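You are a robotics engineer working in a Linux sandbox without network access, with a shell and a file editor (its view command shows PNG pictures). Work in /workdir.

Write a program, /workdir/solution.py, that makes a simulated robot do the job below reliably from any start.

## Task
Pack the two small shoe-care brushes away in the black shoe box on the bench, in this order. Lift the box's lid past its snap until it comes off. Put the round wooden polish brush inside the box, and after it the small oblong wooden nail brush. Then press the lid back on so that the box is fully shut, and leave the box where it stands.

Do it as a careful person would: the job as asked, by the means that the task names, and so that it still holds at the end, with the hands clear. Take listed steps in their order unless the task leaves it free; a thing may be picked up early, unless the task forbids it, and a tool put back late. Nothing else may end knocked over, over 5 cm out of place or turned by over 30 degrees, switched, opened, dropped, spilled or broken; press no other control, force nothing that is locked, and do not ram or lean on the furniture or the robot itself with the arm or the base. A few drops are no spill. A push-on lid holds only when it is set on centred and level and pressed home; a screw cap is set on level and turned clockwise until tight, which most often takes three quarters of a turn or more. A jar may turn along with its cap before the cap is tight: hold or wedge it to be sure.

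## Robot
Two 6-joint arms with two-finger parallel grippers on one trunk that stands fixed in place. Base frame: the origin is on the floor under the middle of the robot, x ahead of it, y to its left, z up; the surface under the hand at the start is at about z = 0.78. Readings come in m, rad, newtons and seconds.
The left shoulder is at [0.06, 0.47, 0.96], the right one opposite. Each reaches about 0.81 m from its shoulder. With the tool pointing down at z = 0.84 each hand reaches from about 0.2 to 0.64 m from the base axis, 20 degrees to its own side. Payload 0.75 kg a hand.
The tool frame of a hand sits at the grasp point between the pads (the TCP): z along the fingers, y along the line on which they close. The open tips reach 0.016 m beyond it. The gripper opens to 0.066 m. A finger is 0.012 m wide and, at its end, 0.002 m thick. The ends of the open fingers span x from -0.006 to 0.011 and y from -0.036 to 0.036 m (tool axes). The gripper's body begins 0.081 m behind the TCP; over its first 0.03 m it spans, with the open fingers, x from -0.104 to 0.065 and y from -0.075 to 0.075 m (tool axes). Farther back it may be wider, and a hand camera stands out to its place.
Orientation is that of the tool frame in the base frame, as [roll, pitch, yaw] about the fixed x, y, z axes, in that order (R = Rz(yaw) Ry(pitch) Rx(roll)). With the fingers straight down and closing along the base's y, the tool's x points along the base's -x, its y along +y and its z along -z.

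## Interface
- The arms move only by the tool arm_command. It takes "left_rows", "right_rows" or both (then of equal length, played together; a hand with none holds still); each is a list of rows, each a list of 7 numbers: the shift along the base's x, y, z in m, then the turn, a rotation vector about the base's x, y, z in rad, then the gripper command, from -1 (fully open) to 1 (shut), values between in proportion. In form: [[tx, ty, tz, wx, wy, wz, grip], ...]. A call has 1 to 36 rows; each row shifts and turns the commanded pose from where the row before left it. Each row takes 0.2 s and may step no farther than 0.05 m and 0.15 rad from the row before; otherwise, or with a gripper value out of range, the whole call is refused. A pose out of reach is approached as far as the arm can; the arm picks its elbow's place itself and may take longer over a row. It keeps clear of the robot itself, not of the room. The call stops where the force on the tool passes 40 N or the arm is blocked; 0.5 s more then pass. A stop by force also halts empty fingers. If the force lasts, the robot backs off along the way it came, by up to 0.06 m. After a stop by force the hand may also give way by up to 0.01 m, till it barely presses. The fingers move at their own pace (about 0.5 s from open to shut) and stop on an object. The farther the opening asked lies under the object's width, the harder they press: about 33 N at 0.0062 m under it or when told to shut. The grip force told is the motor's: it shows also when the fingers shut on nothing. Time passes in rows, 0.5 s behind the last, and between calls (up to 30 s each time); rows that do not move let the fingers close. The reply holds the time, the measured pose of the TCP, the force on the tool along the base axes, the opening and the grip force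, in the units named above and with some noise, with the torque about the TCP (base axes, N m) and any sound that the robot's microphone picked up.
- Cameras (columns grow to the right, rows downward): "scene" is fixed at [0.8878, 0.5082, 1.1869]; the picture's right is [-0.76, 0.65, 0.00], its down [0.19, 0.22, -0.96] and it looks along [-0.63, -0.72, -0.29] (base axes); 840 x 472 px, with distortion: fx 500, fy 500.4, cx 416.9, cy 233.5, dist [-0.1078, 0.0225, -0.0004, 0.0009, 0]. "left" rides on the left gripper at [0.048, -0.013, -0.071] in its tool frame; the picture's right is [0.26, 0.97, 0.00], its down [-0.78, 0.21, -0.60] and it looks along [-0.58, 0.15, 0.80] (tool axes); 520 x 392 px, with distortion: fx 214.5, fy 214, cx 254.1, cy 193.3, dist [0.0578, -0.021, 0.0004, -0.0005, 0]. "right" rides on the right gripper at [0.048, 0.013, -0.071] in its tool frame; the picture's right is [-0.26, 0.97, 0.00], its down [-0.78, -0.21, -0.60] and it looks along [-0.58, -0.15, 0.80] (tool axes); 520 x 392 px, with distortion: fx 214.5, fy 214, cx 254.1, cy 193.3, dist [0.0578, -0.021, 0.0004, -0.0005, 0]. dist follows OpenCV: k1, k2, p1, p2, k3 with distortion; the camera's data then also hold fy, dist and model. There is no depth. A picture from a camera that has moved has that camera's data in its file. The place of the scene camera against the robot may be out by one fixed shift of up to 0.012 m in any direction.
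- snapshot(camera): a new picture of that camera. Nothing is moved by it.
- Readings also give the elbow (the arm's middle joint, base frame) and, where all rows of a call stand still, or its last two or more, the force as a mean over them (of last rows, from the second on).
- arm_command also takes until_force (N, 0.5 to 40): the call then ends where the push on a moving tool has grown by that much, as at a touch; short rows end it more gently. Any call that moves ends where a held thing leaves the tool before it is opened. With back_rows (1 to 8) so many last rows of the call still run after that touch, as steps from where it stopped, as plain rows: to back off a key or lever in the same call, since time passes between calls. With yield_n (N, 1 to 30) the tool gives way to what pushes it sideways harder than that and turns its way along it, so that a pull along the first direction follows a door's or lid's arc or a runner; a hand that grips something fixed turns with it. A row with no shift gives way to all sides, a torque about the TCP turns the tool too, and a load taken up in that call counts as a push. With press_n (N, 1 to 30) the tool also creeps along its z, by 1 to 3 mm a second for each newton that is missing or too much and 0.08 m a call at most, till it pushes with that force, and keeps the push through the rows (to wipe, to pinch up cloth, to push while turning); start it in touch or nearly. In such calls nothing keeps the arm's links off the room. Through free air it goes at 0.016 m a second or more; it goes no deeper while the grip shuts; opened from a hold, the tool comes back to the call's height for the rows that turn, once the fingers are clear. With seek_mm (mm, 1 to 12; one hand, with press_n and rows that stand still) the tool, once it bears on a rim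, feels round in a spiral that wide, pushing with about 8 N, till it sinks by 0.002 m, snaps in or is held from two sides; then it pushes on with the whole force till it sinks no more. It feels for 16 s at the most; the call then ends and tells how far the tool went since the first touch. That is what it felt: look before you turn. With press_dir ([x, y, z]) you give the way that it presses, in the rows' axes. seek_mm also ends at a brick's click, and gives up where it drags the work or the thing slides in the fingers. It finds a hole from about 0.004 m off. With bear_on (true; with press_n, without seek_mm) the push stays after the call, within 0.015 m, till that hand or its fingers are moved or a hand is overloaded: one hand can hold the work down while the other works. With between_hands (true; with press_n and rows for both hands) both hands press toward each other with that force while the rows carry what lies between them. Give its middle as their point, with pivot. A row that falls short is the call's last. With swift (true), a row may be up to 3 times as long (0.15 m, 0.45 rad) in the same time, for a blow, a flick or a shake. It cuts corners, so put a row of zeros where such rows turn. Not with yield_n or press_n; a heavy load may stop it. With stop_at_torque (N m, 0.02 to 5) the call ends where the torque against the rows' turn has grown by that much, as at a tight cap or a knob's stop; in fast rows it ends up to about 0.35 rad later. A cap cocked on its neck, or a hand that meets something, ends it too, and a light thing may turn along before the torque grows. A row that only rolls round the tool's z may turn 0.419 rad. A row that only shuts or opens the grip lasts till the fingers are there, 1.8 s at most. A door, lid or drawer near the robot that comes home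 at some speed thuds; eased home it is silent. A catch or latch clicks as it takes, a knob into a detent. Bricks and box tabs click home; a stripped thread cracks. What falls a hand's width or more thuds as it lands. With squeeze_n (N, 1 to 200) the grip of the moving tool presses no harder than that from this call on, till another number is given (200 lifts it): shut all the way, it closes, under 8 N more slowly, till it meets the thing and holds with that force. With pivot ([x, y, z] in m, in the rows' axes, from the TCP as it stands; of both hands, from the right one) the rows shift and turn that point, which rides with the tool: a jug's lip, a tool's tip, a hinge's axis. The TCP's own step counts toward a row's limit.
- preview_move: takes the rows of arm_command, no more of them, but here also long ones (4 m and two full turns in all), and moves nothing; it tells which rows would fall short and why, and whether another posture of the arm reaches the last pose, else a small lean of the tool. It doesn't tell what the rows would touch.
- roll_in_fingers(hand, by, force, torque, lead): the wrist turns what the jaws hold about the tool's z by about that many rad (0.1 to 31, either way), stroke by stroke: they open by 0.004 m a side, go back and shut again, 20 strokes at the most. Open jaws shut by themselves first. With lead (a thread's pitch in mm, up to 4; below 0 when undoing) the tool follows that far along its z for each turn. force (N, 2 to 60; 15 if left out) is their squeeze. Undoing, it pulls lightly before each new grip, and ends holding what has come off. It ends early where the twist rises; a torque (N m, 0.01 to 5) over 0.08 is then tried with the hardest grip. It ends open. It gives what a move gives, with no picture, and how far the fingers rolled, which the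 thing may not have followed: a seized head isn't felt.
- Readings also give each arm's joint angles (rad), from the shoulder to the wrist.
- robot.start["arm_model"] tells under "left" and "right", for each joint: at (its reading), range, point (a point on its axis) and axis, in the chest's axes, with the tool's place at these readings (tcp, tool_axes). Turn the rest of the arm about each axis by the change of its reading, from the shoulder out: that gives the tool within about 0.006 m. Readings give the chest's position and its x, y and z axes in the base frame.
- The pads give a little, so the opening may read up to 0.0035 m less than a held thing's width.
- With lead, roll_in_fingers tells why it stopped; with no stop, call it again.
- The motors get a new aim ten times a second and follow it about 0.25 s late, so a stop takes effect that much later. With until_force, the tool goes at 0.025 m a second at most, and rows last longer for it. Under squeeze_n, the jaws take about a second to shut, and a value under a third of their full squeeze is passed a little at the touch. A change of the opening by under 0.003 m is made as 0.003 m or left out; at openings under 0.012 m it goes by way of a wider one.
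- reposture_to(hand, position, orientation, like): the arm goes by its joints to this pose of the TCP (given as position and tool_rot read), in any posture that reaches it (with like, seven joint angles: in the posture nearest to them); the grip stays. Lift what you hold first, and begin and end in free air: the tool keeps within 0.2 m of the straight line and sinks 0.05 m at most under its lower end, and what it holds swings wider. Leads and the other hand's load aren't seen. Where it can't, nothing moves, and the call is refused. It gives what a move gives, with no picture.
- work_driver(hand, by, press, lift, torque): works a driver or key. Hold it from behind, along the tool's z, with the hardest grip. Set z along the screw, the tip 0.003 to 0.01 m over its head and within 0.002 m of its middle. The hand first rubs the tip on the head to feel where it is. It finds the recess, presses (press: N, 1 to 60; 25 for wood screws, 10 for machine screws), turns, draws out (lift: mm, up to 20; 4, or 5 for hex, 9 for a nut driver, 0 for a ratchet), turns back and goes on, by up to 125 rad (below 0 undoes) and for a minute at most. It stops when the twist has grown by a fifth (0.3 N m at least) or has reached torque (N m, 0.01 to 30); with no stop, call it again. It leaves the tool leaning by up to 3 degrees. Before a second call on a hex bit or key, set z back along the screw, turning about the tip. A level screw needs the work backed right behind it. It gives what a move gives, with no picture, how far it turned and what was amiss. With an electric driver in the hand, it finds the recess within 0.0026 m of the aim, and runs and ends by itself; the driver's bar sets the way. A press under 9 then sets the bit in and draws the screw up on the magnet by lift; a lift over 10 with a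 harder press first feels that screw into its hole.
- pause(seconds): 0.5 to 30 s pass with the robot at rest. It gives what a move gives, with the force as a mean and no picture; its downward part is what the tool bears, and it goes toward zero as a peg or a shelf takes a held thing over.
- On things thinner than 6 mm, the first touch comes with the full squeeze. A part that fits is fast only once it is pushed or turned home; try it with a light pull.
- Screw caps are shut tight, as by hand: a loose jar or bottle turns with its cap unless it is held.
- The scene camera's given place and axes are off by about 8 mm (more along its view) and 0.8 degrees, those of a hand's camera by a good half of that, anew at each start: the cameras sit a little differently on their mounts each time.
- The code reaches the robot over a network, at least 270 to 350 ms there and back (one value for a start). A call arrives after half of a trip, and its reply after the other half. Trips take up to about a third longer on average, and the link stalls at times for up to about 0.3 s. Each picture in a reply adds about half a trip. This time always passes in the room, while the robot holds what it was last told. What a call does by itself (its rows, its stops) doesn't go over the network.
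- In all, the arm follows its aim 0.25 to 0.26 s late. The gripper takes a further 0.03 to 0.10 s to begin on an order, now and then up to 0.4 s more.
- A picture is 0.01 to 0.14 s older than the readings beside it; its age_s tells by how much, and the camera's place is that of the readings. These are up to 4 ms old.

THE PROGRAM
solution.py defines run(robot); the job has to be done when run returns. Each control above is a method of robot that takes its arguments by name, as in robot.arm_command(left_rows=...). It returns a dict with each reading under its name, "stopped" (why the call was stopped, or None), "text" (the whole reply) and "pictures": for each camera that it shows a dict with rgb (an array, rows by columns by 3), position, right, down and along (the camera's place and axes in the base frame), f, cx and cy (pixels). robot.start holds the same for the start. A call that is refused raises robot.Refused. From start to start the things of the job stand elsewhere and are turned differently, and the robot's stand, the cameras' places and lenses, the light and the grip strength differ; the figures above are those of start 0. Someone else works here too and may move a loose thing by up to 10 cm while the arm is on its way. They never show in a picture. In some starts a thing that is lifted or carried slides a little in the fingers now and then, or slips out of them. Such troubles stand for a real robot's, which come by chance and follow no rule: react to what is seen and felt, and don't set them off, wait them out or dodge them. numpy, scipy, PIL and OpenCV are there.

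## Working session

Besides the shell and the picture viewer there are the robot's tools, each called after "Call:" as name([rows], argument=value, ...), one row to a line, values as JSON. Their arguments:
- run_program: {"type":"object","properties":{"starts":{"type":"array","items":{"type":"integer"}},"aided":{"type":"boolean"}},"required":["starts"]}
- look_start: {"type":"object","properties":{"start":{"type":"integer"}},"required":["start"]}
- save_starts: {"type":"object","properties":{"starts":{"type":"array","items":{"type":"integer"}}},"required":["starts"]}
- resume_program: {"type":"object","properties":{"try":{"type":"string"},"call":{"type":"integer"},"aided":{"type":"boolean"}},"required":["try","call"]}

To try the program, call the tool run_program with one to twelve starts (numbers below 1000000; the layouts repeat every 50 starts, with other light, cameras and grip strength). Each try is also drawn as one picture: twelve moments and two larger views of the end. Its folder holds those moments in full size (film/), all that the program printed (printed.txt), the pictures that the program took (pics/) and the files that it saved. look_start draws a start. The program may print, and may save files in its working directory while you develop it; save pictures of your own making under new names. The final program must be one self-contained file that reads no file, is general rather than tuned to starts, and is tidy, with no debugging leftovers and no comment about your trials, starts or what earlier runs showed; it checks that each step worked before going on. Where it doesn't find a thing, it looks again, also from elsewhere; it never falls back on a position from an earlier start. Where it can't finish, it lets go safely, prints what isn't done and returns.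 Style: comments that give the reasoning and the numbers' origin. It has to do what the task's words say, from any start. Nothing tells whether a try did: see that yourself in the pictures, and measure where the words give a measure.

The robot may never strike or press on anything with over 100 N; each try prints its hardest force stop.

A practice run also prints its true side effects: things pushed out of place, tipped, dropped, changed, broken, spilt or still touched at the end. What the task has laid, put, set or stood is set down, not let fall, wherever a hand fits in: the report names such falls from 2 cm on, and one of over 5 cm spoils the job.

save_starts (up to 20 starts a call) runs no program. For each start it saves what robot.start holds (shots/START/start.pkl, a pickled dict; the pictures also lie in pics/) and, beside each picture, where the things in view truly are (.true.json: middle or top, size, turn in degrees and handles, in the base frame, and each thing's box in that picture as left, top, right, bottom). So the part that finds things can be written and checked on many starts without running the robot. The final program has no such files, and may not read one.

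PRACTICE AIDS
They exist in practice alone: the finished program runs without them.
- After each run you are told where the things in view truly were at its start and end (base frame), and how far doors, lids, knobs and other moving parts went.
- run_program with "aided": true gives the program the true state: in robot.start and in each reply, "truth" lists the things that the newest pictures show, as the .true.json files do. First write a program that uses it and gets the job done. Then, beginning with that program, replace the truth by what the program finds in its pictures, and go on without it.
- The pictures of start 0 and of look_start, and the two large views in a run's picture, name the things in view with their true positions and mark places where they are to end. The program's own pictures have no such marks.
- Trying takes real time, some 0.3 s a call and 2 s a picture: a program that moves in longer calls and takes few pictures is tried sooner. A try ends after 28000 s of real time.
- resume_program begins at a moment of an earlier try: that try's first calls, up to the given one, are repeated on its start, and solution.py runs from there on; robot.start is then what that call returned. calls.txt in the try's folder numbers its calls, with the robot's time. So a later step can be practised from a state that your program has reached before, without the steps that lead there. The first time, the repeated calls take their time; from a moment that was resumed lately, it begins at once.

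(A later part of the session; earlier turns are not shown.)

```bash
cd /workdir; cat src/d_things.py src/e_brush.py src/f_plan.py
```

```text
# ---------------------------------------------------------------- what the things look like

BENCH = 0.78
BOX = np.array([0.191, 0.311, 0.116])       # across, along, high
LID = np.array([0.199, 0.319, 0.036])
SKIRT = 0.033                               # how far the lid goes down over the rim
SHUT = Pose([0, 0, 0.102])                  # middle of the shut lid over the box's foot
BOX_PART = (cuboid(BOX, [0, 0, BOX[2] / 2]), 0.0, True)
LID_PART = (cuboid(LID), 0.004)


def over_box(box, points, margin=0.0):
    return np.all(np.abs(box.inverse().at(points))[..., :2] < BOX[:2] / 2 + margin, -1)


def lid_part(pose):
    return pose.at(LID_PART[0]), LID_PART[1]


def astride(shift):
    """The lid slid to the right on the box: its left end stands on the long walls, its top rests
    on the right wall, and its long skirts hang down on either side and guide it."""
    R = turn(X, np.degrees(np.arcsin(SKIRT / (LID[1] / 2 - shift + BOX[1] / 2))))
    return Pose([0, LID[1] / 2 - shift, BOX[2]] - R @ [0, LID[1] / 2, -LID[2] / 2], R)


def shift_of(lid):
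    """How far the lid's left end lies to the right of its place on the shut box."""
    return LID[1] / 2 - lid.at([0, LID[1] / 2, -LID[2] / 2])[1]


def ends_down(lid):
    """Whether the lid's right and its left end hang down round the box, or stand on its rim."""
    return lid.at(LID_PART[0])[::2, 2].reshape(2, 2).max(0) < BOX[2] - SKIRT / 2


# Sections through a finger, fitted to its outline in the hand cameras: z, then the range of
# x, then the range of y beyond half the opening (tool axes).
FINGER = [(0.016, -0.0002, 0.0092, 0.0, 0.002), (-0.02, -0.0126, 0.0166, 0.0033, 0.0172),
          (-0.065, -0.027, 0.030, 0.005, 0.034)]


def finger_parts(opening, piece):
    sections = FINGER[piece:piece + 2]
    return [(np.array([[sections[k][1 + i], side * (opening / 2 + sections[k][3 + j]), sections[k][0]]
                       for i, j, k in SIDES]), 0.0) for side in (-1, 1)]


def span(x, y, z):
    return np.array([[x[i], y[j], z[k]] for i, j, k in SIDES])


# The hand behind the fingers (tool axes): rail, camera, housing, wrist.
HAND = [span((-0.025, 0.025), (-0.075, 0.075), (-0.076, -0.095)),
        span((0.025, 0.065), (-0.026, 0.026), (-0.069, -0.09)),
        span((-0.106, -0.05), (-0.03, 0.03), (-0.083, -0.11)),
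        span((-0.03, 0.03), (-0.03, 0.03), (-0.095, -0.16))]
BRUSH_IN_HAND = span((-0.05, 0.055), (-0.02, 0.02), (-0.005, 0.05))


# ---------------------------------------------------------------- finding the brushes

def rings(profile, stretch=(0.0, 0.0)):
    """Points on rings (height, radius), each pulled apart by `stretch` into a rounded oblong."""
    angles = (np.arange(16) + 0.5) * np.pi / 8
    ways = np.c_[np.cos(angles), np.sin(angles)]
    return np.concatenate([np.c_[ways * radius + np.sign(ways) * stretch, np.full(16, z)] for z, radius in profile])


class Brush:
    """A brush: convex pieces of wood, its bristles, its long axis, and the ways it can rest.

    Each way is given as a tilt, the points at which it can then be gripped, its width there, and
    the turn (degrees) after which it looks the same again.
    """

    def __init__(self, name, wood, bristles, axis, ways):
        self.name, self.wood, self.bristles, self.axis = name, wood, bristles, axis
        self.points = np.concatenate([*wood, bristles])
        self.middle = np.array([0, 0, self.points[:, 2].max() / 2])
        self.rests = [Rest(Pose(-R @ self.middle * [1, 1, 0] - Z * (self.points @ R[2]).min(), R), *rest)
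                      for R, *rest in ways]
        # For trying its fit among other things: some of its points, and more along its sides.
        self.probes = np.r_[self.points[::3], self.points[::7] * [0.35, 1, 1]]


Rest = namedtuple("Rest", "pose grips width period")
ROUND = Brush("round polish brush",
              [rings([(0.019, 0.022), (0.027, 0.022), (0.032, 0.0115)]),
               rings([(0.036, 0.0115), (0.052, 0.0165), (0.061, 0.011)])],
              rings([(0.0, 0.020), (0.019, 0.019)]), Z,
              [(np.eye(3), [(0, 0, 0.049)], 0.033, 1), (turn(Y, 95), [(0.003, 0, 0.022)], 0.044, 360)])
NAIL = Brush("nail brush",
             [rings([(0.016, 0.009), (0.019, 0.010), (0.031, 0.010), (0.034, 0.007)], (0.0375, 0.008))],
             rings([(0.0, 0.005), (0.015, 0.005)], (0.034, 0.008)), X,
             [(turn(X, roll), [(x, 0, z) for x in (0, -0.014, 0.014, -0.026, 0.026)], 0.036, period)
              for roll, z, period in ((0, 0.021, 180), (77, 0.017, 360), (180, 0.022, 180))])
# What a brush is matched as: its kind, how it rests, and its heading in steps of 20 degrees.
SHAPES = [(brush, rest, yaw) for brush in (ROUND, NAIL) for rest in brush.rests for yaw in range(0, rest.period, 20)]
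UPRIGHT = [shape for shape in SHAPES if shape[1] is shape[0].rests[0]]
GRAIN = 0.002       # m a pixel in a close-up


class Find(namedtuple("Find", "score brush rest yaw spot")):
    """A match at the spot (x, y). Brushes in full view score 0.65 to 1.2; shadows and shoes stay under 0.6."""

    @property
    def pose(self):
        return Pose([*self.spot, BENCH], turn(Z, self.yaw)) * self.rest.pose

    @property
    def middle(self):
        return self.pose.at(self.brush.middle)

    def visible(self, view):
        return view.sample(view.brown, self.pose.at(self.brush.points)[None])[1].mean()


def silhouette(view, brush, pose):
    """Masks of the brush's wood and of its bristles, as far as the wood leaves them in view."""
    wood, bristles = np.zeros((2, *view.free.shape), np.uint8)
    pieces = [(piece, 1) for piece in brush.wood] + [(brush.bristles, 0)]
    # From the far piece to the near one, so that each covers what lies behind it.
    for piece, is_wood in sorted(pieces, key=lambda it: -np.linalg.norm(pose.at(it[0].mean(0)) - view.camera.p)):
        corners = cv2.convexHull(np.rint(view.pixels(pose.at(piece)) * 16).astype(np.int32))
        cv2.fillConvexPoly(wood, corners, is_wood, shift=4)
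        cv2.fillConvexPoly(bristles, corners, 1 - is_wood, shift=4)
    return wood, bristles


def close_up(view, point, half):
    """What the camera would show if aimed at the point: GRAIN m a pixel there, `half` pixels each way."""
    camera = Pose(view.camera.p, tool_axes(point - view.camera.p, view.camera.R[:, 1]))
    f = np.linalg.norm(point - camera.p) / GRAIN
    v, u = np.mgrid[-half:half + 1, -half:half + 1] / f
    rgb, seen = view.sample(view.rgb, camera.at(np.dstack([u, v, np.ones_like(u)])))
    close = View(dict(rgb=rgb, f=f, cx=half, cy=half), camera)
    close.free = seen.astype(np.uint8)
    return close


def slopes(image):
    """Gradients as complex numbers. Squared, they are the same whichever side of an edge is lighter."""
    return (cv2.Sobel(image, cv2.CV_32F, 1, 0) + 1j * cv2.Sobel(image, cv2.CV_32F, 0, 1)) / 8


def cues(view, in_box):
    """Maps of edges (two), of what is neither wood nor ground, of wood's tint, and of bristles."""
    red, green, blue = np.moveaxis(view.rgb, -1, 0)
    light, saturation = np.log(red + green + 20), 1 - blue / (red + 5)
    # Wood whose red is overexposed comes out pale, and of any hue.
    glaring = red > 240
    brown = np.clip((red - blue - 6) / np.where(glaring, 15, 0.15 * red + 8) - 0.6, 0, 1)
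    ground = (brown == 1) & (view.free > 0)
    if ground.sum() < 300:
        return np.zeros((5, *red.shape), np.float32)
    # The brushes' wood is yellower than the bench, and redder than the card, by about 0.08 in hue.
    off = (view.hue - np.median(view.hue[ground])) * (-1 if in_box else 1)
    foreign = np.maximum(1 - brown, np.clip(np.abs(off) / 0.1 - 2.5, 0, 1) * ~glaring)
    tint = np.clip(off / 0.06, 0, 1) * (1 - foreign)
    dark = np.clip((np.median(light[ground]) - light - 0.45) / 0.6, 0, 1)
    # Less their blurred copy, the pictures lose the soft edges of shadows. Each slope is given
    # in units of what the bench's grain makes.
    edges = [slopes(image - 0.8 * cv2.GaussianBlur(image, (0, 0), 3)) * gain
             for image, gain in ((light, 80), (view.hue, 200 * brown), (saturation, 200))]
    edge = sum(e * e for e in edges) / (sum(np.abs(e) ** 2 for e in edges) + 1)
    return np.float32([edge.real, edge.imag, foreign, tint, 2 * np.maximum(dark, foreign) - 1]) * view.free


def template(view, find):
    """Weights for the maps of `cues` where a brush would show, and their upper left corner."""
    masks = silhouette(view, find.brush, find.pose)
    x, y, width, height = cv2.boundingRect(masks[0] | masks[1])
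    x, y = max(x - 5, 0), max(y - 5, 0)
    wood, bristles = (cv2.GaussianBlur(np.float32(mask[y:y + height + 10, x:x + width + 10]), (0, 0), 0.8)
                      for mask in masks)
    own = wood + bristles
    around = cv2.dilate(own, np.ones((9, 9))) - cv2.dilate(own, np.ones((3, 3)))
    outer, inner = slopes(own), slopes(bristles)
    edge = np.where(np.abs(outer) > np.abs(inner), outer, inner) ** 2
    edge, bristles = edge / np.abs(edge).sum(), bristles / (bristles.sum() + 0.1 * wood.sum())
    wood, around = wood / wood.sum(), around / around.sum()
    # The outline counts most, since it is the same in any light.
    return np.float32([edge.real, edge.imag, -0.4 * (wood + around), 0.35 * (wood - around),
                       0.15 * (bristles - bristles.sum() * wood)]), x, y


def match(view, in_box, spot, shapes, reach):
    """The shape that fits best within `reach` m of the spot, as measured across the line of sight."""
    reach = int(reach / GRAIN)
    view = close_up(view, [*spot, BENCH + 0.02], reach + 33)
    maps, finds = cues(view, in_box), []
    for shape in shapes:
        find = Find(0, *shape, spot)
        weights, x, y = template(view, find)
        left, top = max(x - reach, 0), max(y - reach, 0)
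        window = maps[:, top:y + weights.shape[1] + reach, left:x + weights.shape[2] + reach]
        scores = sum(cv2.matchTemplate(*pair, cv2.TM_CCORR) for pair in zip(window, weights))
        _, score, _, (u, v) = cv2.minMaxLoc(scores)
        found = view.on_level(view.pixels(find.middle) + [u + left - x, v + top - y], find.middle[2])
        # A brush stands on its bristles unless another pose fits clearly better.
        finds.append(Find(score - 0.15 * (find.rest is not find.brush.rests[0]), *shape, found[0, :2]))
    return max(finds, key=lambda find: find.score)


def follow(view, in_box, find, reach):
    """Match a brush anew near where it was found, ever more finely."""
    for step in (8, 3, 1.5):
        find = match(view, in_box, find.spot, [(find.brush, find.rest, find.yaw + k * step) for k in (0, -1, 1)], reach)
        reach = 0.008
    return find


def find_brushes(view, in_box, allowed):
    """Search the view tile by tile for brushes, at the points for which `allowed` holds."""
    view = copy.copy(view)
    pixels = np.mgrid[20:view.free.shape[1]:48, 28:view.free.shape[0]:48].reshape(2, -1).T
    ground = cv2.dilate(view.free & (view.brown > 0.5), np.ones((21, 21)))[pixels[:, 1], pixels[:, 0]]
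    points = view.on_level(pixels[ground > 0], BENCH + 0.02)
    ranges = np.linalg.norm(points - view.camera.p, axis=1)
    tiles = [k for k, point in enumerate(points) if ranges[k] < 0.6 and allowed(point, 0.04)]
    rough, finds = {}, []
    for _ in range(4 if tiles else 0):
        # Half a tile is 0.12 rad wide. A toppled brush still looks enough like an upright one.
        rough = {k: rough.get(k) or match(view, in_box, points[k, :2], UPRIGHT, 0.12 * ranges[k]) for k in tiles}
        find = max(rough.values(), key=lambda find: find.score)
        if find.score < 0.35:
            break
        find = follow(view, in_box, match(view, in_box, find.spot, SHAPES, 0.03), 0.008)
        if find.score > 0.55 and allowed(find.middle, 0):
            finds.append(find)
        view.free = view.free & ~cv2.dilate(np.maximum(*silhouette(view, find.brush, find.pose)), np.ones((5, 5)))
        rough = {k: other for k, other in rough.items() if apart(other.spot, find.spot) > 0.08}
    return finds


# ---------------------------------------------------------------- where to grip and to set down

PAD = np.array([0.004, 0, 0.007])           # the part of the finger pads that grips a brush
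WALL = 0.003                                # thickness of the box's walls and floor


def hand_points(opening):
    """Points about 0.01 m apart on the edges of the hand."""
    blocks = HAND + [part[0] for piece in (0, 1) for part in finger_parts(opening, piece)]
    lines = [np.linspace(*corners[[a, b]], int(np.linalg.norm(corners[a] - corners[b]) / 0.01) + 2)
             for corners in blocks for a, b, *_ in EDGES]
    return np.unique(np.concatenate(lines), axis=0)


class Ground:
    """A height map of the bench with the box and its lid, and posts (x, y, radius, top) for the rest.

    All round the box the ground is `around` high.
    """
    CELL = 0.002
    CORNER = np.array([0.0, -0.5])

    def __init__(self, box, lid, posts, around=0.0):
        self.box, self.grown = box, {}
        xy = np.moveaxis(np.mgrid[:450, :550], 0, -1) * self.CELL + self.CORNER
        beyond = (np.abs((xy - box.p[:2]) @ box.R[:2, :2]) - BOX[:2] / 2).max(-1)
        self.heights = np.where(beyond > 0, around, np.where(beyond < -WALL, WALL, BOX[2])).astype(np.float32)
        corners = (box * lid).at(LID_PART[0])
        outline = cv2.convexHull(np.rint((corners[:, :2] - self.CORNER) / self.CELL)[:, ::-1].astype(np.int32))
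        cv2.fillConvexPoly(self.heights, outline, corners[:, 2].max() - BENCH)
        for x, y, radius, top in posts:
            i, j = np.rint(([x, y] - self.CORNER) / self.CELL).astype(int)
            post = cv2.circle(np.zeros_like(self.heights), (j, i), int(radius / self.CELL), top - BENCH, -1)
            self.heights = np.maximum(self.heights, post)

    def lowest(self, points, spots, margin):
        """How low a body can come straight down over each spot, keeping `margin` to the sides.

        `points` (..., 3) are the body's, from its origin; `spots` (..., 2) are for that origin.
        """
        if margin not in self.grown:
            disc = cv2.getStructuringElement(cv2.MORPH_ELLIPSE, (2 * round(margin / self.CELL) + 1,) * 2)
            self.grown[margin] = BENCH + cv2.dilate(self.heights + (self.heights > 0.02) * margin / 2, disc)
        cells = np.rint((points[..., :2] + spots[..., None, :] - self.CORNER) / self.CELL).astype(int)
        i, j = np.moveaxis(cells.clip(0, np.array(self.heights.shape) - 1), -1, 0)
        return (self.grown[margin][i, j] - points[..., 2]).max(-1)


def clutter(view, find):
    """Posts for what is not bench round a brush. None of it is taken to be higher than a shoe."""
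    points = np.mgrid[-0.1:0.101:0.01, -0.1:0.101:0.01, 0:1].reshape(3, -1).T + [*find.spot, BENCH]
    own = cv2.dilate(np.maximum(*silhouette(view, find.brush, find.pose)), np.ones((21, 21)))
    brown, seen = view.sample(np.maximum(cv2.blur(view.brown, (5, 5)), own), points[None])
    return [(x, y, 0.006, BENCH + 0.1) for x, y, _ in points[(seen & (brown < 0.15))[0]]]


def posts_for(brush, pose):
    """Posts that cover a brush."""
    points = pose.at(brush.points)
    spine = pose.at(brush.middle + np.outer([-0.03, 0, 0.03], brush.axis))
    return [(x, y, 0.022, points[:, 2].max()) for x, y in np.unique(spine[:, :2].round(3), axis=0)]


def leaning(yaw, forward, sideways):
    """Tool axes for fingers that point down but for a lean about the tool's y and x (degrees)."""
    return Rotation.from_euler("ZYX", np.stack([yaw, forward + 180, sideways], -1), degrees=True).as_matrix()


def reaches(arm, p, R, reach=REACH - 0.004):
    """Whether the hand gets there, with its roll clear of the stop: half a turn from its camera facing the arm."""
    facing = dots(units((p - arm.shoulder)[..., :2]), units(R[..., :2, 0]))
    return (arm.stretch(p, R) < reach) & (facing < 0.85) & (arm.bend(p, R) > 0.3)


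def turned_by(R, points):
    return np.swapaxes(R @ points.T, -1, -2)


class Places:
    """Hand poses in the box's open half, each as low as the hand fits.

    The left arm barely reaches into a box that stands to the right. It has to lean, and its
    camera then comes down on the rim, so a few degrees decide how low a brush can be let go.
    """
    # A place is x and y in the box's frame, and the three angles of `leaning`.
    GRID = np.mgrid[-0.06:0.061:0.01, 0.03:0.131:0.01, 0:360:15, -40:41:10, -20:21:10].reshape(5, -1).T
    STEPS = np.array([0.01, 0.01, 15, 10, 10])

    def __init__(self, arm, ground, opening):
        self.arm, self.ground, self.points = arm, ground, hand_points(opening)
        rated = np.concatenate([self.rate(part) for part in np.array_split(self.GRID, 100)])
        self.coarse = rated[np.argsort(rated[:, 5] + rated[:, 6])[:6000]]

    def frames(self, places):
        return self.ground.box.at(places[:, :2] @ [X, Y] + 0.07 * Z), leaning(*places[:, 2:5].T)

    def rate(self, places):
        """The places within reach, each with its lowest height and a charge (m) for awkwardness."""
        spots, R = self.frames(places)
        near = reaches(self.arm, spots, R)
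        places, spots, R = places[near], spots[near], R[near]
        points = turned_by(R, self.points)
        tight, roomy = (self.ground.lowest(points, spots[:, :2], margin) for margin in (0.006, 0.012))
        heights = np.where(roomy < tight + 0.006, roomy, tight)
        charges = (0.006 * (heights < roomy) + np.abs(places[:, 3:5]) @ [0.0001, 0.0002]
                   + 0.15 * (self.arm.stretch(spots, R) - EASY_REACH).clip(0))
        return np.c_[places, heights, charges]

    def costs(self, rated, brush, held):
        """Costs and hand heights for setting down a brush that lies at `held` in the tool frame.

        The cost is how far its middle sinks when let go, plus the charges.
        """
        spots, R = self.frames(rated)
        points = turned_by(R, held.at(brush.probes))
        heights = np.maximum(rated[:, 5], self.ground.lowest(points, spots[:, :2], 0.008))
        middles = R @ held.at(brush.middle)
        fall = (heights + middles[:, 2] - (BENCH + WALL + brush.middle[2])).clip(0)
        tilt = np.degrees(np.arccos(np.clip((R @ held.R[:, 2])[:, 2], -1, 1)))
        # A fall weighs the more the longer it is. The round brush topples when it lands aslant.
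        costs = fall + 20 * fall ** 2 + rated[:, 6] + np.minimum(tilt, 45) * (0.0008 if brush is ROUND else 0.00005)
        if brush is ROUND:
            # The spot where the hand gets lowest is kept free for the flatter nail brush.
            kept = self.frames(self.coarse[:1])[0]
            costs += 0.4 * (0.07 - np.linalg.norm((spots + middles - kept)[:, :2], axis=1)).clip(0)
        return costs, heights

    def best(self, brush, held):
        """The best hand pose, found by scattering ever closer round the best of the grid."""
        rated, random = self.coarse, np.random.default_rng(0)
        for spread in (0.5, 0.4, 0.3, 0.2, 0.1):
            rated = rated[np.argsort(self.costs(rated, brush, held)[0])[:50]]
            tries = np.repeat(rated[:, :5], 30, 0) + spread * self.STEPS * random.standard_normal((1500, 5))
            rated = np.r_[rated, self.rate(tries)]
        costs, heights = self.costs(rated, brush, held)
        k = costs.argmin()
        spots, R = self.frames(rated)
        return Pose([*spots[k, :2], heights[k]], R[k])


def hovering(grip, back):
    """A pose on the way down to a grip. Drawn back along its fingers, the hand keeps the brush in view."""
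    return grip.shifted(0.02 * Z - back * grip.R[:, 2])


def best_grip(arm, find, ground, places, failed):
    """The hand pose that grips a brush clear of everything and lets it be set down best."""
    axis = find.pose.R @ find.brush.axis
    heading = np.degrees(np.arctan2(axis[1], axis[0]))
    yaws = range(0, 360, 20) if abs(axis[2]) > 0.9 else (heading, heading + 180)
    points, options = hand_points(min(find.rest.width + 0.024, FULL_OPENING)), []
    # Leaning farther, the camera would come too low to tell how far away the brush is.
    forwards = range(-40 if find.rest is find.brush.rests[0] else -30, 31, 10)
    for grip, forward, sideways in itertools.product(find.rest.grips, forwards, (-12, 0, 12)):
        setting_down = None
        for yaw in yaws:
            R = leaning(yaw, forward, sideways)
            hand = Pose(find.pose.at(grip) - R @ PAD, R)
            if not reaches(arm, hand.p, R):
                continue
            way = np.array([hand.p, hovering(hand, 0.025).p, hovering(hand, 0.055).p])
            margins = [m for m in (0.004, 0.01, 0.02) if all(ground.lowest(points @ R.T, way[:, :2], m) < way[:, 2])]
            if not margins:
                continue
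            if setting_down is None or len(yaws) == 2:
                setting_down = places.costs(places.coarse, find.brush, hand.inverse() * find.pose)[0].min()
            off_middle = apart(find.pose.at(grip), find.spot)
            options.append((setting_down + 0.0001 * abs(forward) + 0.0005 * abs(sideways) + 40 * off_middle ** 2
                            + 0.6 * (0.02 - max(margins)) + 0.4 * max(arm.stretch(hand.p, R) - 0.57, 0)
                            + 0.001 * np.linalg.norm(log(R @ arm.pose.R.T))
                            + 0.02 * sum(distance(hand, other) < 0.04 for other in failed), hand))
    return min(options, key=lambda option: option[0])[1] if options else None
```

```bash
cd /workdir; cat src/g_eyes.py
```

```text
# ---------------------------------------------------------------- keeping track by the hand cameras

Shot = namedtuple("Shot", "arm picture reading J opening other")


class Sight(namedtuple("Sight", "box lid offsets covariance hits shares surprise")):
    """The box and the lid as fitted to some shots; hits and shares are for the two in turn.

    The lid's pose is in the right hand's frame while that holds it, else in the box's frame.
    """

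    def fits(self, k, hits):
        # A wrong fit covers under half of an outline. But the box's foot may be lost in its own
        # shadow, so less will do for a box that is found within three deviations of its place.
        return self.hits[k] >= hits and self.shares[k] > (0.3 if k == 0 and self.surprise < 3 else 0.55)

    @property
    def merit(self):
        return np.dot(self.hits, self.shares)


class Eyes:
    """Where the box and the hands truly are: a Kalman filter fed with the box's outline.

    Its state is the error of each joint's reading (left, right) and the box's x, y and yaw.
    """

    def __init__(self, body):
        self.body = body
        pictures = body.robot.start["pictures"]
        self.given = {arm: arm.reading.inverse() * camera_frame(pictures[arm.side]) for arm in body.arms}
        self.mounts, self.mounted = dict(self.given), set()
        self.slots = dict(zip(body.arms, (slice(0, 6), slice(6, 12))))
        self.last_q = {arm: arm.q for arm in body.arms}
        self.box, self.lid = None, SHUT
        # Joint errors of 1.5 degrees make up the hands' stated error of 2 to 6 degrees.
        self.covariance = np.diag(np.r_[np.full(12, np.radians(1.5)), 0.03, 0.03, 0.2] ** 2)

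    def shoot(self, arm, picture=None):
        if picture is None:
            reply = self.body.robot.snapshot(camera=arm.side)
            self.body.listen(reply)
            picture = reply["pictures"][arm.side]
        # Play and sag make the joints' errors wander as the posture changes.
        wander = min(0.002 + 0.02 * np.abs(arm.q - self.last_q[arm]).max(), 0.012)
        self.covariance[self.slots[arm], self.slots[arm]] += wander ** 2 * np.eye(6)
        self.last_q[arm] = arm.q
        other = next(other for other in self.body.arms if other is not arm)
        return Shot(arm, picture, camera_frame(picture) * self.given[arm].inverse(), arm.J, arm.opening,
                    (other.pose, other.opening))

    def box_may_have_moved(self, shift, yaw):
        self.covariance[12:, 12:] += np.diag([shift, shift, yaw]) ** 2

    def view(self, shot):
        view = View(shot.picture, shot.reading.plus(shot.J @ shot.arm.offset), self.mounts[shot.arm])
        other_pose, other_opening = shot.other
        for piece in (0, 1):
            for corners, _ in finger_parts(shot.opening, piece):
                view.cover(view.pose.at(corners), 3)
            for corners, _ in finger_parts(other_opening, piece):
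                view.cover(other_pose.at(corners), 6)
        for corners in HAND:
            view.cover(other_pose.at(corners), 6)
        if shot.arm is self.body.left and shot.arm.load:
            view.cover(view.pose.at(BRUSH_IN_HAND), 3)
        return view

    def viewpoint(self, arm, spot, tried=()):
        """The hand pose, well above everything and away from those tried, that best sees round a spot."""
        view = View(self.body.robot.start["pictures"][arm.side], Pose(), self.mounts[arm])
        for corners, _ in finger_parts(FULL_OPENING, 0) + finger_parts(FULL_OPENING, 1):
            view.cover(corners, 1)
        view.free = cv2.erode(view.free, np.ones((31, 31)), borderValue=0)
        random = np.random.default_rng(0)
        R = leaning(*random.uniform([0, -45, -30], [360, 45, 30], (20000, 3)).T)
        p = spot * [1, 1, 0] + random.uniform([-0.18, -0.18, 0.975], [0.12, 0.18, 1.05], (20000, 3))
        near = reaches(arm, p, R, max(EASY_REACH, np.percentile(arm.stretch(p, R), 1)))
        p, R = p[near], R[near]
        eyes = p + R @ view.mount.p
        points = spot + random.standard_normal((60, 3)) * [0.03, 0.03, 0.01]
        inside = over_box(self.box, spot)
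        points = points[over_box(self.box, points) == inside]
        box, lid = Thing(self.box, BOX_PART, lid_part(self.lid)).blocks()
        seen = (view.sample(view.brown, (points - p[:, None]) @ R)[1] & (lid.met(points, eyes[:, None]) == NOTHING)
                & (box.met(points, eyes[:, None]) == (CARD if inside else NOTHING)))
        turns = Rotation.from_matrix(R @ arm.pose.R.T).magnitude()
        score = seen.mean(1) - 1.5 * np.linalg.norm(eyes - spot, axis=1) - 0.04 * turns
        for pose in tried:
            score -= 0.5 * (np.linalg.norm(eyes - pose.at(view.mount.p), axis=1) < 0.06)
        return Pose(p[score.argmax()], R[score.argmax()])

    def fit_mount(self, shots):
        """Find a camera's true place on its hand from where it sees the open finger tips."""
        arm = shots[0].arm
        views = [View(shot.picture, self.given[arm]) for shot in shots]
        fingers = Thing(Pose(), *finger_parts(shots[0].opening, 0), glossy=True)
        # The stated errors: some 4 mm, more along the view, and half a degree.
        root = np.kron(np.eye(2), self.given[arm].R) * [0.004, 0.004, 0.007, 0.007, 0.007, 0.007]
        fit = fit_outlines(views, [fingers], dict.fromkeys(views, root))
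        # A third of the model's outline lies across the fingers, and dark things hide more.
        if fit.shares[0] > 0.35:
            self.mounts[arm] = views[0].camera
            self.mounted.add(arm)

    def sight(self, shots, box=None, lid=None, loose=False):
        """Fit the box to the shots, without believing the result yet.

        The lid is fitted apart from the box if it is held, or if a guess `lid` is given. Unless
        it is taken to be `loose`, it only moves as far as the fingers or the box's walls let it.
        """
        right, box = self.body.right, box or self.box
        root = np.pad(np.linalg.cholesky(self.covariance), ((0, 0), (0, 6)))
        views = [self.view(shot) for shot in shots]
        movers = {view: shot.J @ root[self.slots[shot.arm]] for view, shot in zip(views, shots)}
        things = [Thing(box, BOX_PART, *([] if lid or right.load else [lid_part(self.lid)]))]
        movers[things[0]] = np.eye(6)[:, [0, 1, 5]] @ root[12:]
        own = np.eye(21)[15:]
        if right.load:
            things.append(Thing(right.pose, lid_part(right.load)))
            # A lid that slides in the pinch droops and swings, but it cannot roll.
            play = np.diag([0.003, 0.006, 0.003, 0.1, 0.015, 0.06] if loose else [0.001, 0.004, 0.001, 0.015, 0.01, 0.005])
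            movers[things[1]] = play @ own + right.J @ root[self.slots[right]]
        elif lid:
            things.append(Thing(box * lid, LID_PART))
            play = np.diag([0.012, 0.015, 0.012, 0.07, 0.07, 0.05] if loose else [0.001] * 3 + [0.005] * 3)
            if not loose and lid is not SHUT:
                play[:, 1] = (box * astride(shift_of(lid) + 0.015)).minus(box * lid)
            movers[things[1]] = play @ own + movers[things[0]]
        fit = fit_outlines(views, things, movers)
        offsets = {arm: arm.offset + (root @ fit.state)[slot] for arm, slot in self.slots.items()}
        if right.load:
            lid = right.reading.plus(right.J @ offsets[right]).inverse() * things[1].pose * right.load
        elif lid:
            lid = things[0].pose.inverse() * things[1].pose
        return Sight(things[0].pose, lid, offsets, root @ fit.covariance @ root.T, fit.hits, fit.shares,
                     np.linalg.norm(fit.state[:15]))

    def believe(self, sight):
        self.box, self.covariance = sight.box, sight.covariance
        for arm, offset in sight.offsets.items():
            arm.offset = offset

    def look(self, shots):
        """Take over a sight in which the box's outline fits, and return it; else return None."""
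        sight = self.sight(shots)
        if not sight.fits(0, 10):
            return None
        self.believe(sight)
        return sight

    def look_for_lid(self, shots, guided, loose):
        """Like `look`, with the lid fitted from each guess; from the loose ones only in doubt.

        A loose fit can bend toward wrong edges, so it has to be far better to be believed.
        """
        def best(guesses, loose):
            return max((self.sight(shots, lid=guess, loose=loose) for guess in guesses), key=lambda it: it.merit)

        sight = best(guided, False)
        if sight.shares[1] < 0.55:
            other = best(loose, True)
            if other.fits(1, 25) and other.merit > 1.4 * sight.merit:
                sight = other
        if not sight.fits(0, 10) or sight.hits[1] < 25 or sight.shares[1] < 0.4:
            return None
        self.believe(sight)
        return sight

    def find_box(self, shots):
        """Fit the box afresh at each place where it may be, and believe the best fit if it is good."""
        self.covariance[12:], self.covariance[:, 12:] = 0, 0
        self.box_may_have_moved(0.02, 0.12)
        best = max((self.sight(shots, guess) for guess in self.guess_box(shots)), key=lambda sight: sight.merit)
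        if best.hits[0] < 35 or best.shares[0] < 0.7:
            return False
        self.believe(best)
        return True

    def guess_box(self, shots):
        """Places for the box, from where on the whole bench the lid may be: colourless, with brown round it."""
        x, y, yaw = np.mgrid[0.3:0.75:0.015, -0.45:0.45:0.015, -90:90:10].reshape(3, -1)
        inside = np.mgrid[-0.8:0.81:0.8, -0.84:0.85:0.42].reshape(2, -1).T * LID[:2] / 2
        sides = np.array([(1, 0)] * 5 + [(-1, 0)] * 5 + [(0, 1)] * 3 + [(0, -1)] * 3)
        along = np.r_[np.tile(np.linspace(-0.8, 0.8, 5), 2), np.tile([-0.7, 0, 0.7], 2)]
        outside = sides * (LID[:2] / 2 + 0.025) + np.abs(sides[:, ::-1]) * along[:, None] * LID[:2] / 2

        def turned(flat):
            return (flat @ [1, 1j]) * np.exp(1j * np.radians(yaw))[:, None]

        def placed(flat, z):
            spots = turned(flat) + (x + 1j * y)[:, None]
            return np.stack(np.broadcast_arrays(spots.real, spots.imag, z), -1)

        score = np.zeros(len(x))
        for view in map(self.view, shots):
            # Before a side that faces the camera the bench shows at its foot, else behind its top.
            to_eye = view.camera.p[:2] @ [1, 1j] - (x + 1j * y)[:, None] - turned(outside)
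            z = np.where((to_eye * turned(sides).conj()).real > 0, BENCH, BENCH + BOX[2])
            for points, sign in ((placed(inside, BENCH + BOX[2]), -1), (placed(outside, z), 1)):
                for k in range(0, len(x), 20000):
                    brown, seen = view.sample(view.brown, points[k:k + 20000])
                    # A point that disagrees tells more than one that agrees.
                    score[k:k + 20000] += np.sum(seen * (np.minimum(sign * (brown - 0.5), 0.4) * 2.5 - 0.4), 1)
        guesses = []
        for _ in range(6):
            k = score.argmax()
            guesses.append(Pose([x[k], y[k], BENCH], turn(Z, yaw[k])) * Pose(-self.lid.p * [1, 1, 0]))
            score[(np.hypot(x - x[k], y - y[k]) < 0.04) & (np.abs(yaw - yaw[k]) < 25)] = -np.inf
        return guesses
```

```bash
cd /workdir; sed -n 1,300p src/h_job.py
```

```text
# ---------------------------------------------------------------- the job

def at_tip(point, R):
    """The hand pose that puts the middle of the finger ends at a point."""
    return Pose(np.asarray(point) - R @ TIP, R)


def slanting(degrees, closing):
    """Tool axes for fingers that point along +y, so many degrees downward."""
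    return tool_axes(turn(X, -degrees) @ Y, closing)


def inward(side):
    """Tool axes for fingers that come down at 45 degrees onto the box's left (1) or right (-1) end."""
    return tool_axes([0, -side, -1], side * X)


def raised(pose):
    """The pose at the height at which a hand, and what it holds, pass over the box and its lid."""
    return pose.shifted(Z * max(1.0 - pose.p[2], 0))


def pinch(depth):
    """The right hand's pose, in the lid's frame, with its lower finger so far under the right end.

    Slanted by 8 degrees, the upper finger gets past the lid's rounded edge even when the box's
    wall lets the lower one only 0.004 m under the skirt.
    """
    return Pose([0, -LID[1] / 2 - 0.0125 + depth, 0.003], slanting(8, Z))


# The lid is too wide for the fingers but for that pinch, and on the bench it would leave no edge
# to get under. So once it is off it is laid astride the box, and slid aside till its middle is
# 0.02 m short of the box's end: there it still rests by itself.
SET_DOWN, ASIDE = 0.03, 0.13
# The skirt clears the walls by only 0.001 m, less than the hand can aim. So the lid comes down
# rolled, its near skirt well outside the near wall, and turned, so that this skirt meets the
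# box's corner first. It is then rolled level while it nudges that corner along, which makes the
# far skirt drop just outside its wall. Each stage holds the arguments of `holding_lid`.
FUNNEL = [(-0.008, 0.022, 8, 7, 2.5), (-0.008, 0.0, 8, 7, 2.5), (0.0, -0.002, 8, 5.5, 2.5),
          (0.006, -0.01, 8, 0, 2.5), (0.003, -0.019, 8, 0, 0.5), (0.0, -0.029, 6.5, 0, 0)]
# Where the left camera sees all of the box between and above its fingers, in the box's frame.
OVERVIEW = Pose([-0.1, 0.08, 0.3], leaning(-20, 0, 0))
# Places from which the left camera searches the bench; the first one shows nearly all of it.
LOOKOUTS = [(0.25, 0.2), (0.33, 0.29), (0.33, 0.11), (0.45, 0.2), (0.25, 0.36), (0.45, 0.34), (0.27, 0.0)]


def on_bench(point, margin):
    """Whether a point lies on the part of the bench that the left hand can get near."""
    return 0.22 - margin < point[0] < 0.8 + margin and -0.3 - margin < point[1] < 0.55 + margin


class Job:
    def __init__(self, robot):
        self.body = Body(robot)
        self.left, self.right = self.body.arms
        self.eyes = Eyes(self.body)
        self.lost = True        # whether the box has to be searched for
        self.been_off = False   # whether the lid has been seen clear of the box
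        self.squeezes = [16, 20, 16, 22]    # for the tries at the snap (N); each shifts the box a little
        self.packed = {}        # the brushes in the box, with their poses in its frame
        self.picked_at = None
        self.failed_grips = []

    @property
    def box(self):
        return self.eyes.box

    @property
    def lid(self):
        return self.eyes.lid

    @property
    def snapped(self):
        """The snap pops as it gives, and is heard again as it takes."""
        return self.body.sounds.rfind("snap") >= self.body.sounds.rfind("pop")

    def shoot(self, *arms):
        return [self.eyes.shoot(arm) for arm in arms or self.body.arms]

    def travel(self, goals):
        """Take hands to their goals by way of a safe height."""
        self.body.move({arm: arm.route(raised(arm.pose), raised(goal), goal) for arm, goal in goals.items()},
                       step=0.04, swing=0.14)

    def draw_back(self, *arms):
        """Take hands that reach in from the side away from the box, gently at first."""
        for way, step in ((0.015, 0.004), (0.045, 0.02)):
            self.body.move({arm: arm.pose.shifted(-way * unit(arm.pose.R[:, 2] * [1, 1, 0])) for arm in arms},
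                           step=step, touching=True)
        self.eyes.box_may_have_moved(0.008, 0.04)
        for arm in arms:
            arm.gap = FULL_OPENING

    # ------------------------------------------------------------ the box

    def find_box(self):
        """Search the bench for the box, then take a closer look from beside where it seems to be."""
        first = self.box is None
        pictures = self.body.robot.start["pictures"]
        shots = [self.eyes.shoot(arm, pictures[arm.side]) for arm in self.body.arms] if first else self.shoot()
        for x, y, z in ((-0.12, 0.35, 0.23), (-0.2, 0.2, 0.3), (-0.1, 0.26, 0.33)):
            middle = self.box.p if self.eyes.find_box(shots) else np.array([0.5, 0, BENCH])
            self.travel({arm: Pose(middle + [x, side * y, z], leaning(0, 10, 0))
                         for arm, side in zip(self.body.arms, (1, -1))})
            shots = shots[-2:] + self.shoot()
            # Beside the box the fingers stand out against the bare bench.
            for arm in self.body.arms:
                if arm not in self.eyes.mounted and not arm.load:
                    self.eyes.fit_mount([shot for shot in shots if shot.arm is arm])
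            if self.eyes.find_box(shots) and len(self.eyes.mounted) == 2:
                self.lost = False
                return
        raise Setback("the shoe box was not found")

    def check_box(self, *arms):
        if not self.eyes.look(self.shoot(*arms)):
            self.lost = True
            raise Setback("the box is not where it was")

    def pry(self, squeeze):
        """Work the lid's right end up past the snap.

        The box is lighter than the snap is strong, so it must be held down, and its walls can
        only be held by friction. The hands squeeze it from its ends just under the lid's skirt.
        The right hand then rolls about its far finger, which stays put on the wall, so that its
        near finger rises under the skirt.
        """
        left, right = self.body.arms
        pry_R = turn(Z, 3) @ slanting(25, -X)      # turned a little, so that the far finger bears

        def poses(gap, lift=0.0):
            # The skirt ends 0.084 m up, and the round brush, which may stand close by, 0.062 m.
            # The far finger is in line with the left hand, or the squeeze would turn the box.
            return {left: self.box * at_tip([0.003, BOX[1] / 2 + 0.002 + gap, 0.068 + gap], inward(1)),
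                    right: self.box * at_tip([-0.013, -BOX[1] / 2 - gap, 0.066 + lift + gap / 3], pry_R)}

        self.travel(poses(0.06))
        self.check_box()
        left.gap, right.gap = 0.0, 0.03
        try:
            self.body.move(poses(0.015), step=0.015)
            self.check_box()
            self.body.settle(poses(0.003), step=0.006, within=0.0015)
            push = {left: -squeeze * self.box.R[:, 1], right: squeeze * self.box.R[:, 1]}
            self.body.move({left: left.pose, right: poses(-0.002)[right]}, least=8, push=push, rest=2)
            start = poses(-0.002, 0.008)[right]
            self.body.move({right: start}, least=3, push=push, rest=1)
            far_tip = start.at([0.002, -0.016, TIP[2]])
            rolled = [start.turned(turn(self.box.R[:, 1], angle), far_tip) for angle in range(0, 55, 6)]
            for k in (3, 6, 9):
                self.body.move({right: rolled[k - 2:k + 1]}, least=2, push=push, rest=1)
            # Rolled as far as the hand may go, the fingers spread to lift the rest of the way.
            for gap in (0.037, 0.044, 0.05):
                if self.snapped:
                    self.body.set_gap(right, gap)
            right.gap = 0.03
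            self.body.move({right: rolled[6].shifted(-0.012 * Z)}, least=5, push={right: 0.6 * push[right]})
        finally:
            self.draw_back(left, right)

    # ------------------------------------------------------------ the lid

    def find_lid(self):
        """See how the lid lies on the box."""
        beside = SHUT * pinch(-0.07 - max(shift_of(self.lid), 0)).shifted(0.02 * Z)
        self.travel({self.left: self.left.within_reach(self.box * OVERVIEW, ahead=0.2), self.right: self.box * beside})
        # A lid that has slipped out of the fingers may lie on the rim anyhow.
        askew = [Pose([x, y, BOX[2] + LID[2] / 4], turn(Z, yaw) @ turn(X, 5))
                 for x, y, yaw in itertools.product((-0.035, 0, 0.035), (-0.09, -0.045, 0), (-15, 0, 15))]
        sight = self.eyes.look_for_lid(self.shoot(), [SHUT, *map(astride, (0, SET_DOWN, 0.08, ASIDE))], askew)
        if not sight:
            self.lost = True
            raise Setback("the lid is not seen on the box")
        # Where the box's walls hold the lid, they tell its pose better than the pictures do.
        right_down, left_down = ends_down(sight.lid)
        self.eyes.lid = sight.lid if not right_down else SHUT if left_down else astride(shift_of(sight.lid))

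    def pinch_lid(self):
        right = self.right
        overhang = -BOX[1] / 2 - self.lid.at([0, -LID[1] / 2, -LID[2] / 2])[1]
        # Told to go 0.004 m into the wall, the finger is sure to get as deep as it can.
        depth = min(overhang + 0.004, 0.014)

        def pose(depth):
            return self.box * self.lid * pinch(depth)

        self.body.move({right: pose(-0.016)}, step=0.015)
        self.check_box(right)
        self.body.settle({right: pose(-0.002)}, step=0.006)
        self.body.move({right: pose(depth)}, step=0.003, touching=True, rest=1)
        self.eyes.box_may_have_moved(0.003, 0.01)
        self.check_box()
        self.body.set_gap(right, 0.0)
        if not 0.028 < right.opening < 0.042 or self.snapped:
            raise Setback("the lid is not loose between the fingers")
        # The pads set the lid's height and roll in the hand, but not its place across them.
        across = (pose(0).inverse() * right.pose).p @ pinch(0).R[0]
        right.load = pinch(min(depth, overhang)).shifted(across * X).inverse()

    def let_lid_go(self):
        """Open the right hand and lower it till the lid's end hangs midway between the fingers.

        A finger that still touched would drag the lid along, so the hand leaves down its slope.
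        """
        self.body.set_gap(self.right, FULL_OPENING)
        height = BENCH + self.lid.at([0, -LID[1] / 2, 0])[2] + 0.002
        free = Pose([*self.right.pose.p[:2], height], self.box.R @ slanting(10, Z))
        self.body.move({self.right: [free, free.shifted(self.box.R @ [0, -0.025, -0.004])]},
                       step=0.005, swing=0.06, touching=True)

    def holding_lid(self, x, z, pitch, roll, yaw):
        """The right hand's pose that has the lid's underside so far across and above the right wall."""
        R = turn(Z, yaw) @ turn(X, pitch) @ turn(Y, -roll)
        lid = Pose([x, -BOX[1] / 2, BOX[2] + z] - R @ [0, SET_DOWN - BOX[1] / 2, -LID[2] / 2], R)
        return self.box * lid * self.right.load.inverse()

    def lift_lid(self):
        """Lift the loose lid clear of the box, and lay it astride."""
        right = self.right
        try:
            self.pinch_lid()
            # The far end droops in the pinch, and would jam on the box if it lagged behind.
            lifted = right.pose.turned(turn(self.box.R[:, 0], 4), right.pose.p)
            lifted.p[2] = BENCH + BOX[2] + 0.05
            self.body.move({right: [lifted, self.holding_lid(-0.008, 0.038, *FUNNEL[0][2:])]}, step=0.008, swing=0.03,
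                           touching=True)
            self.eyes.box_may_have_moved(0.003, 0.01)
            if not right.load:
                raise Setback("the lid has slipped out")
            sight = self.eyes.look_for_lid(self.shoot(), [None], [None])
            if sight:
                self.been_off, right.load = True, sight.lid
            self.body.settle({right: self.holding_lid(*FUNNEL[0])}, step=0.008, swing=0.03)
            for stage in FUNNEL[1:]:
                self.body.move({right: self.holding_lid(*stage)}, step=0.004, swing=0.02, touching=True)
            self.eyes.lid = astride(SET_DOWN)
            self.let_lid_go()
        finally:
            self.body.set_gap(right, FULL_OPENING)
            self.draw_back(right)

    def slide_lid_aside(self):
        right = self.right
        try:
            self.pinch_lid()
            way = ASIDE - shift_of(self.lid)
            self.body.move({right: right.pose.shifted(-way * self.box.R[:, 1] + 0.002 * Z)}, step=0.008, touching=True)
            self.eyes.lid = astride(ASIDE)
            self.let_lid_go()
        finally:
            self.body.set_gap(right, FULL_OPENING)
            self.draw_back(right)

    def push_lid(self, side):
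        """Push the lid's left (1) or right (-1) end to its place; the other end then drops over the rim."""
        arm = self.left if side > 0 else self.right
        end = self.lid.at([0, side * LID[1] / 2, 0])
        # Pushed low on its skirt, the lid drops most readily.
        home = np.array([0, side * LID[1] / 2, max(end[2] - 0.004, SHUT.p[2] - 0.01)])

        def pose(point):
            return self.box * at_tip(point, inward(side))

        self.travel({arm: pose(end + [0, side * 0.04, 0.02])})
        self.check_box()
        arm.gap = 0.0
        try:
            self.body.settle({arm: pose(end + side * 0.014 * Y)}, step=0.01)
            # The slanting fingers touch 0.004 m ahead of their middle.
            self.body.move({arm: [pose(end + side * 0.004 * Y), pose(home + side * 0.002 * Y)]}, step=0.006, touching=True)
            # Tilted, the lid only just spans the box. So the fingers go down to the wall, and up it
            # again to lift the skirt by about 0.01 m, which lets the other end clear the rim.
            way = [(0.005, 0), (0.005, -0.026), (-0.005, -0.026), (-0.005, -0.006)]
            self.body.move({arm: [arm.pose.shifted(self.box.R @ [0, side * y, z]) for y, z in way]},
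                           step=0.005, touching=True, rest=2)
        finally:
            self.draw_back(arm)

    def press_lid(self):
        """Press on the lid's middle, harder each time, till the snap is heard to take."""
        right = self.right

        def pose(height):
            # Leaning away from the shoulder, the hand gets there with the elbow well bent.
            return self.box * at_tip([0, 0, SHUT.p[2] + LID[2] / 2 + height], leaning(45, -30, 0))

        right.gap = 0.0
        self.travel({self.left: self.box * Pose([-0.12, 0.27, 0.28], DOWN), right: pose(0.03)})
        try:
            # The hand's height is only known to 0.01 m, which is worth 20 N either way.
            for force in range(0, 49, 8):
                self.body.move({right: pose(0.004)}, step=0.006, least=3, push={right: -force * Z}, rest=3)
                if self.snapped or right.force[2] > 30:
                    break
        finally:
            self.body.move({right: pose(0.05)}, step=0.01, touching=True)
            self.eyes.box_may_have_moved(0.005, 0.02)
```

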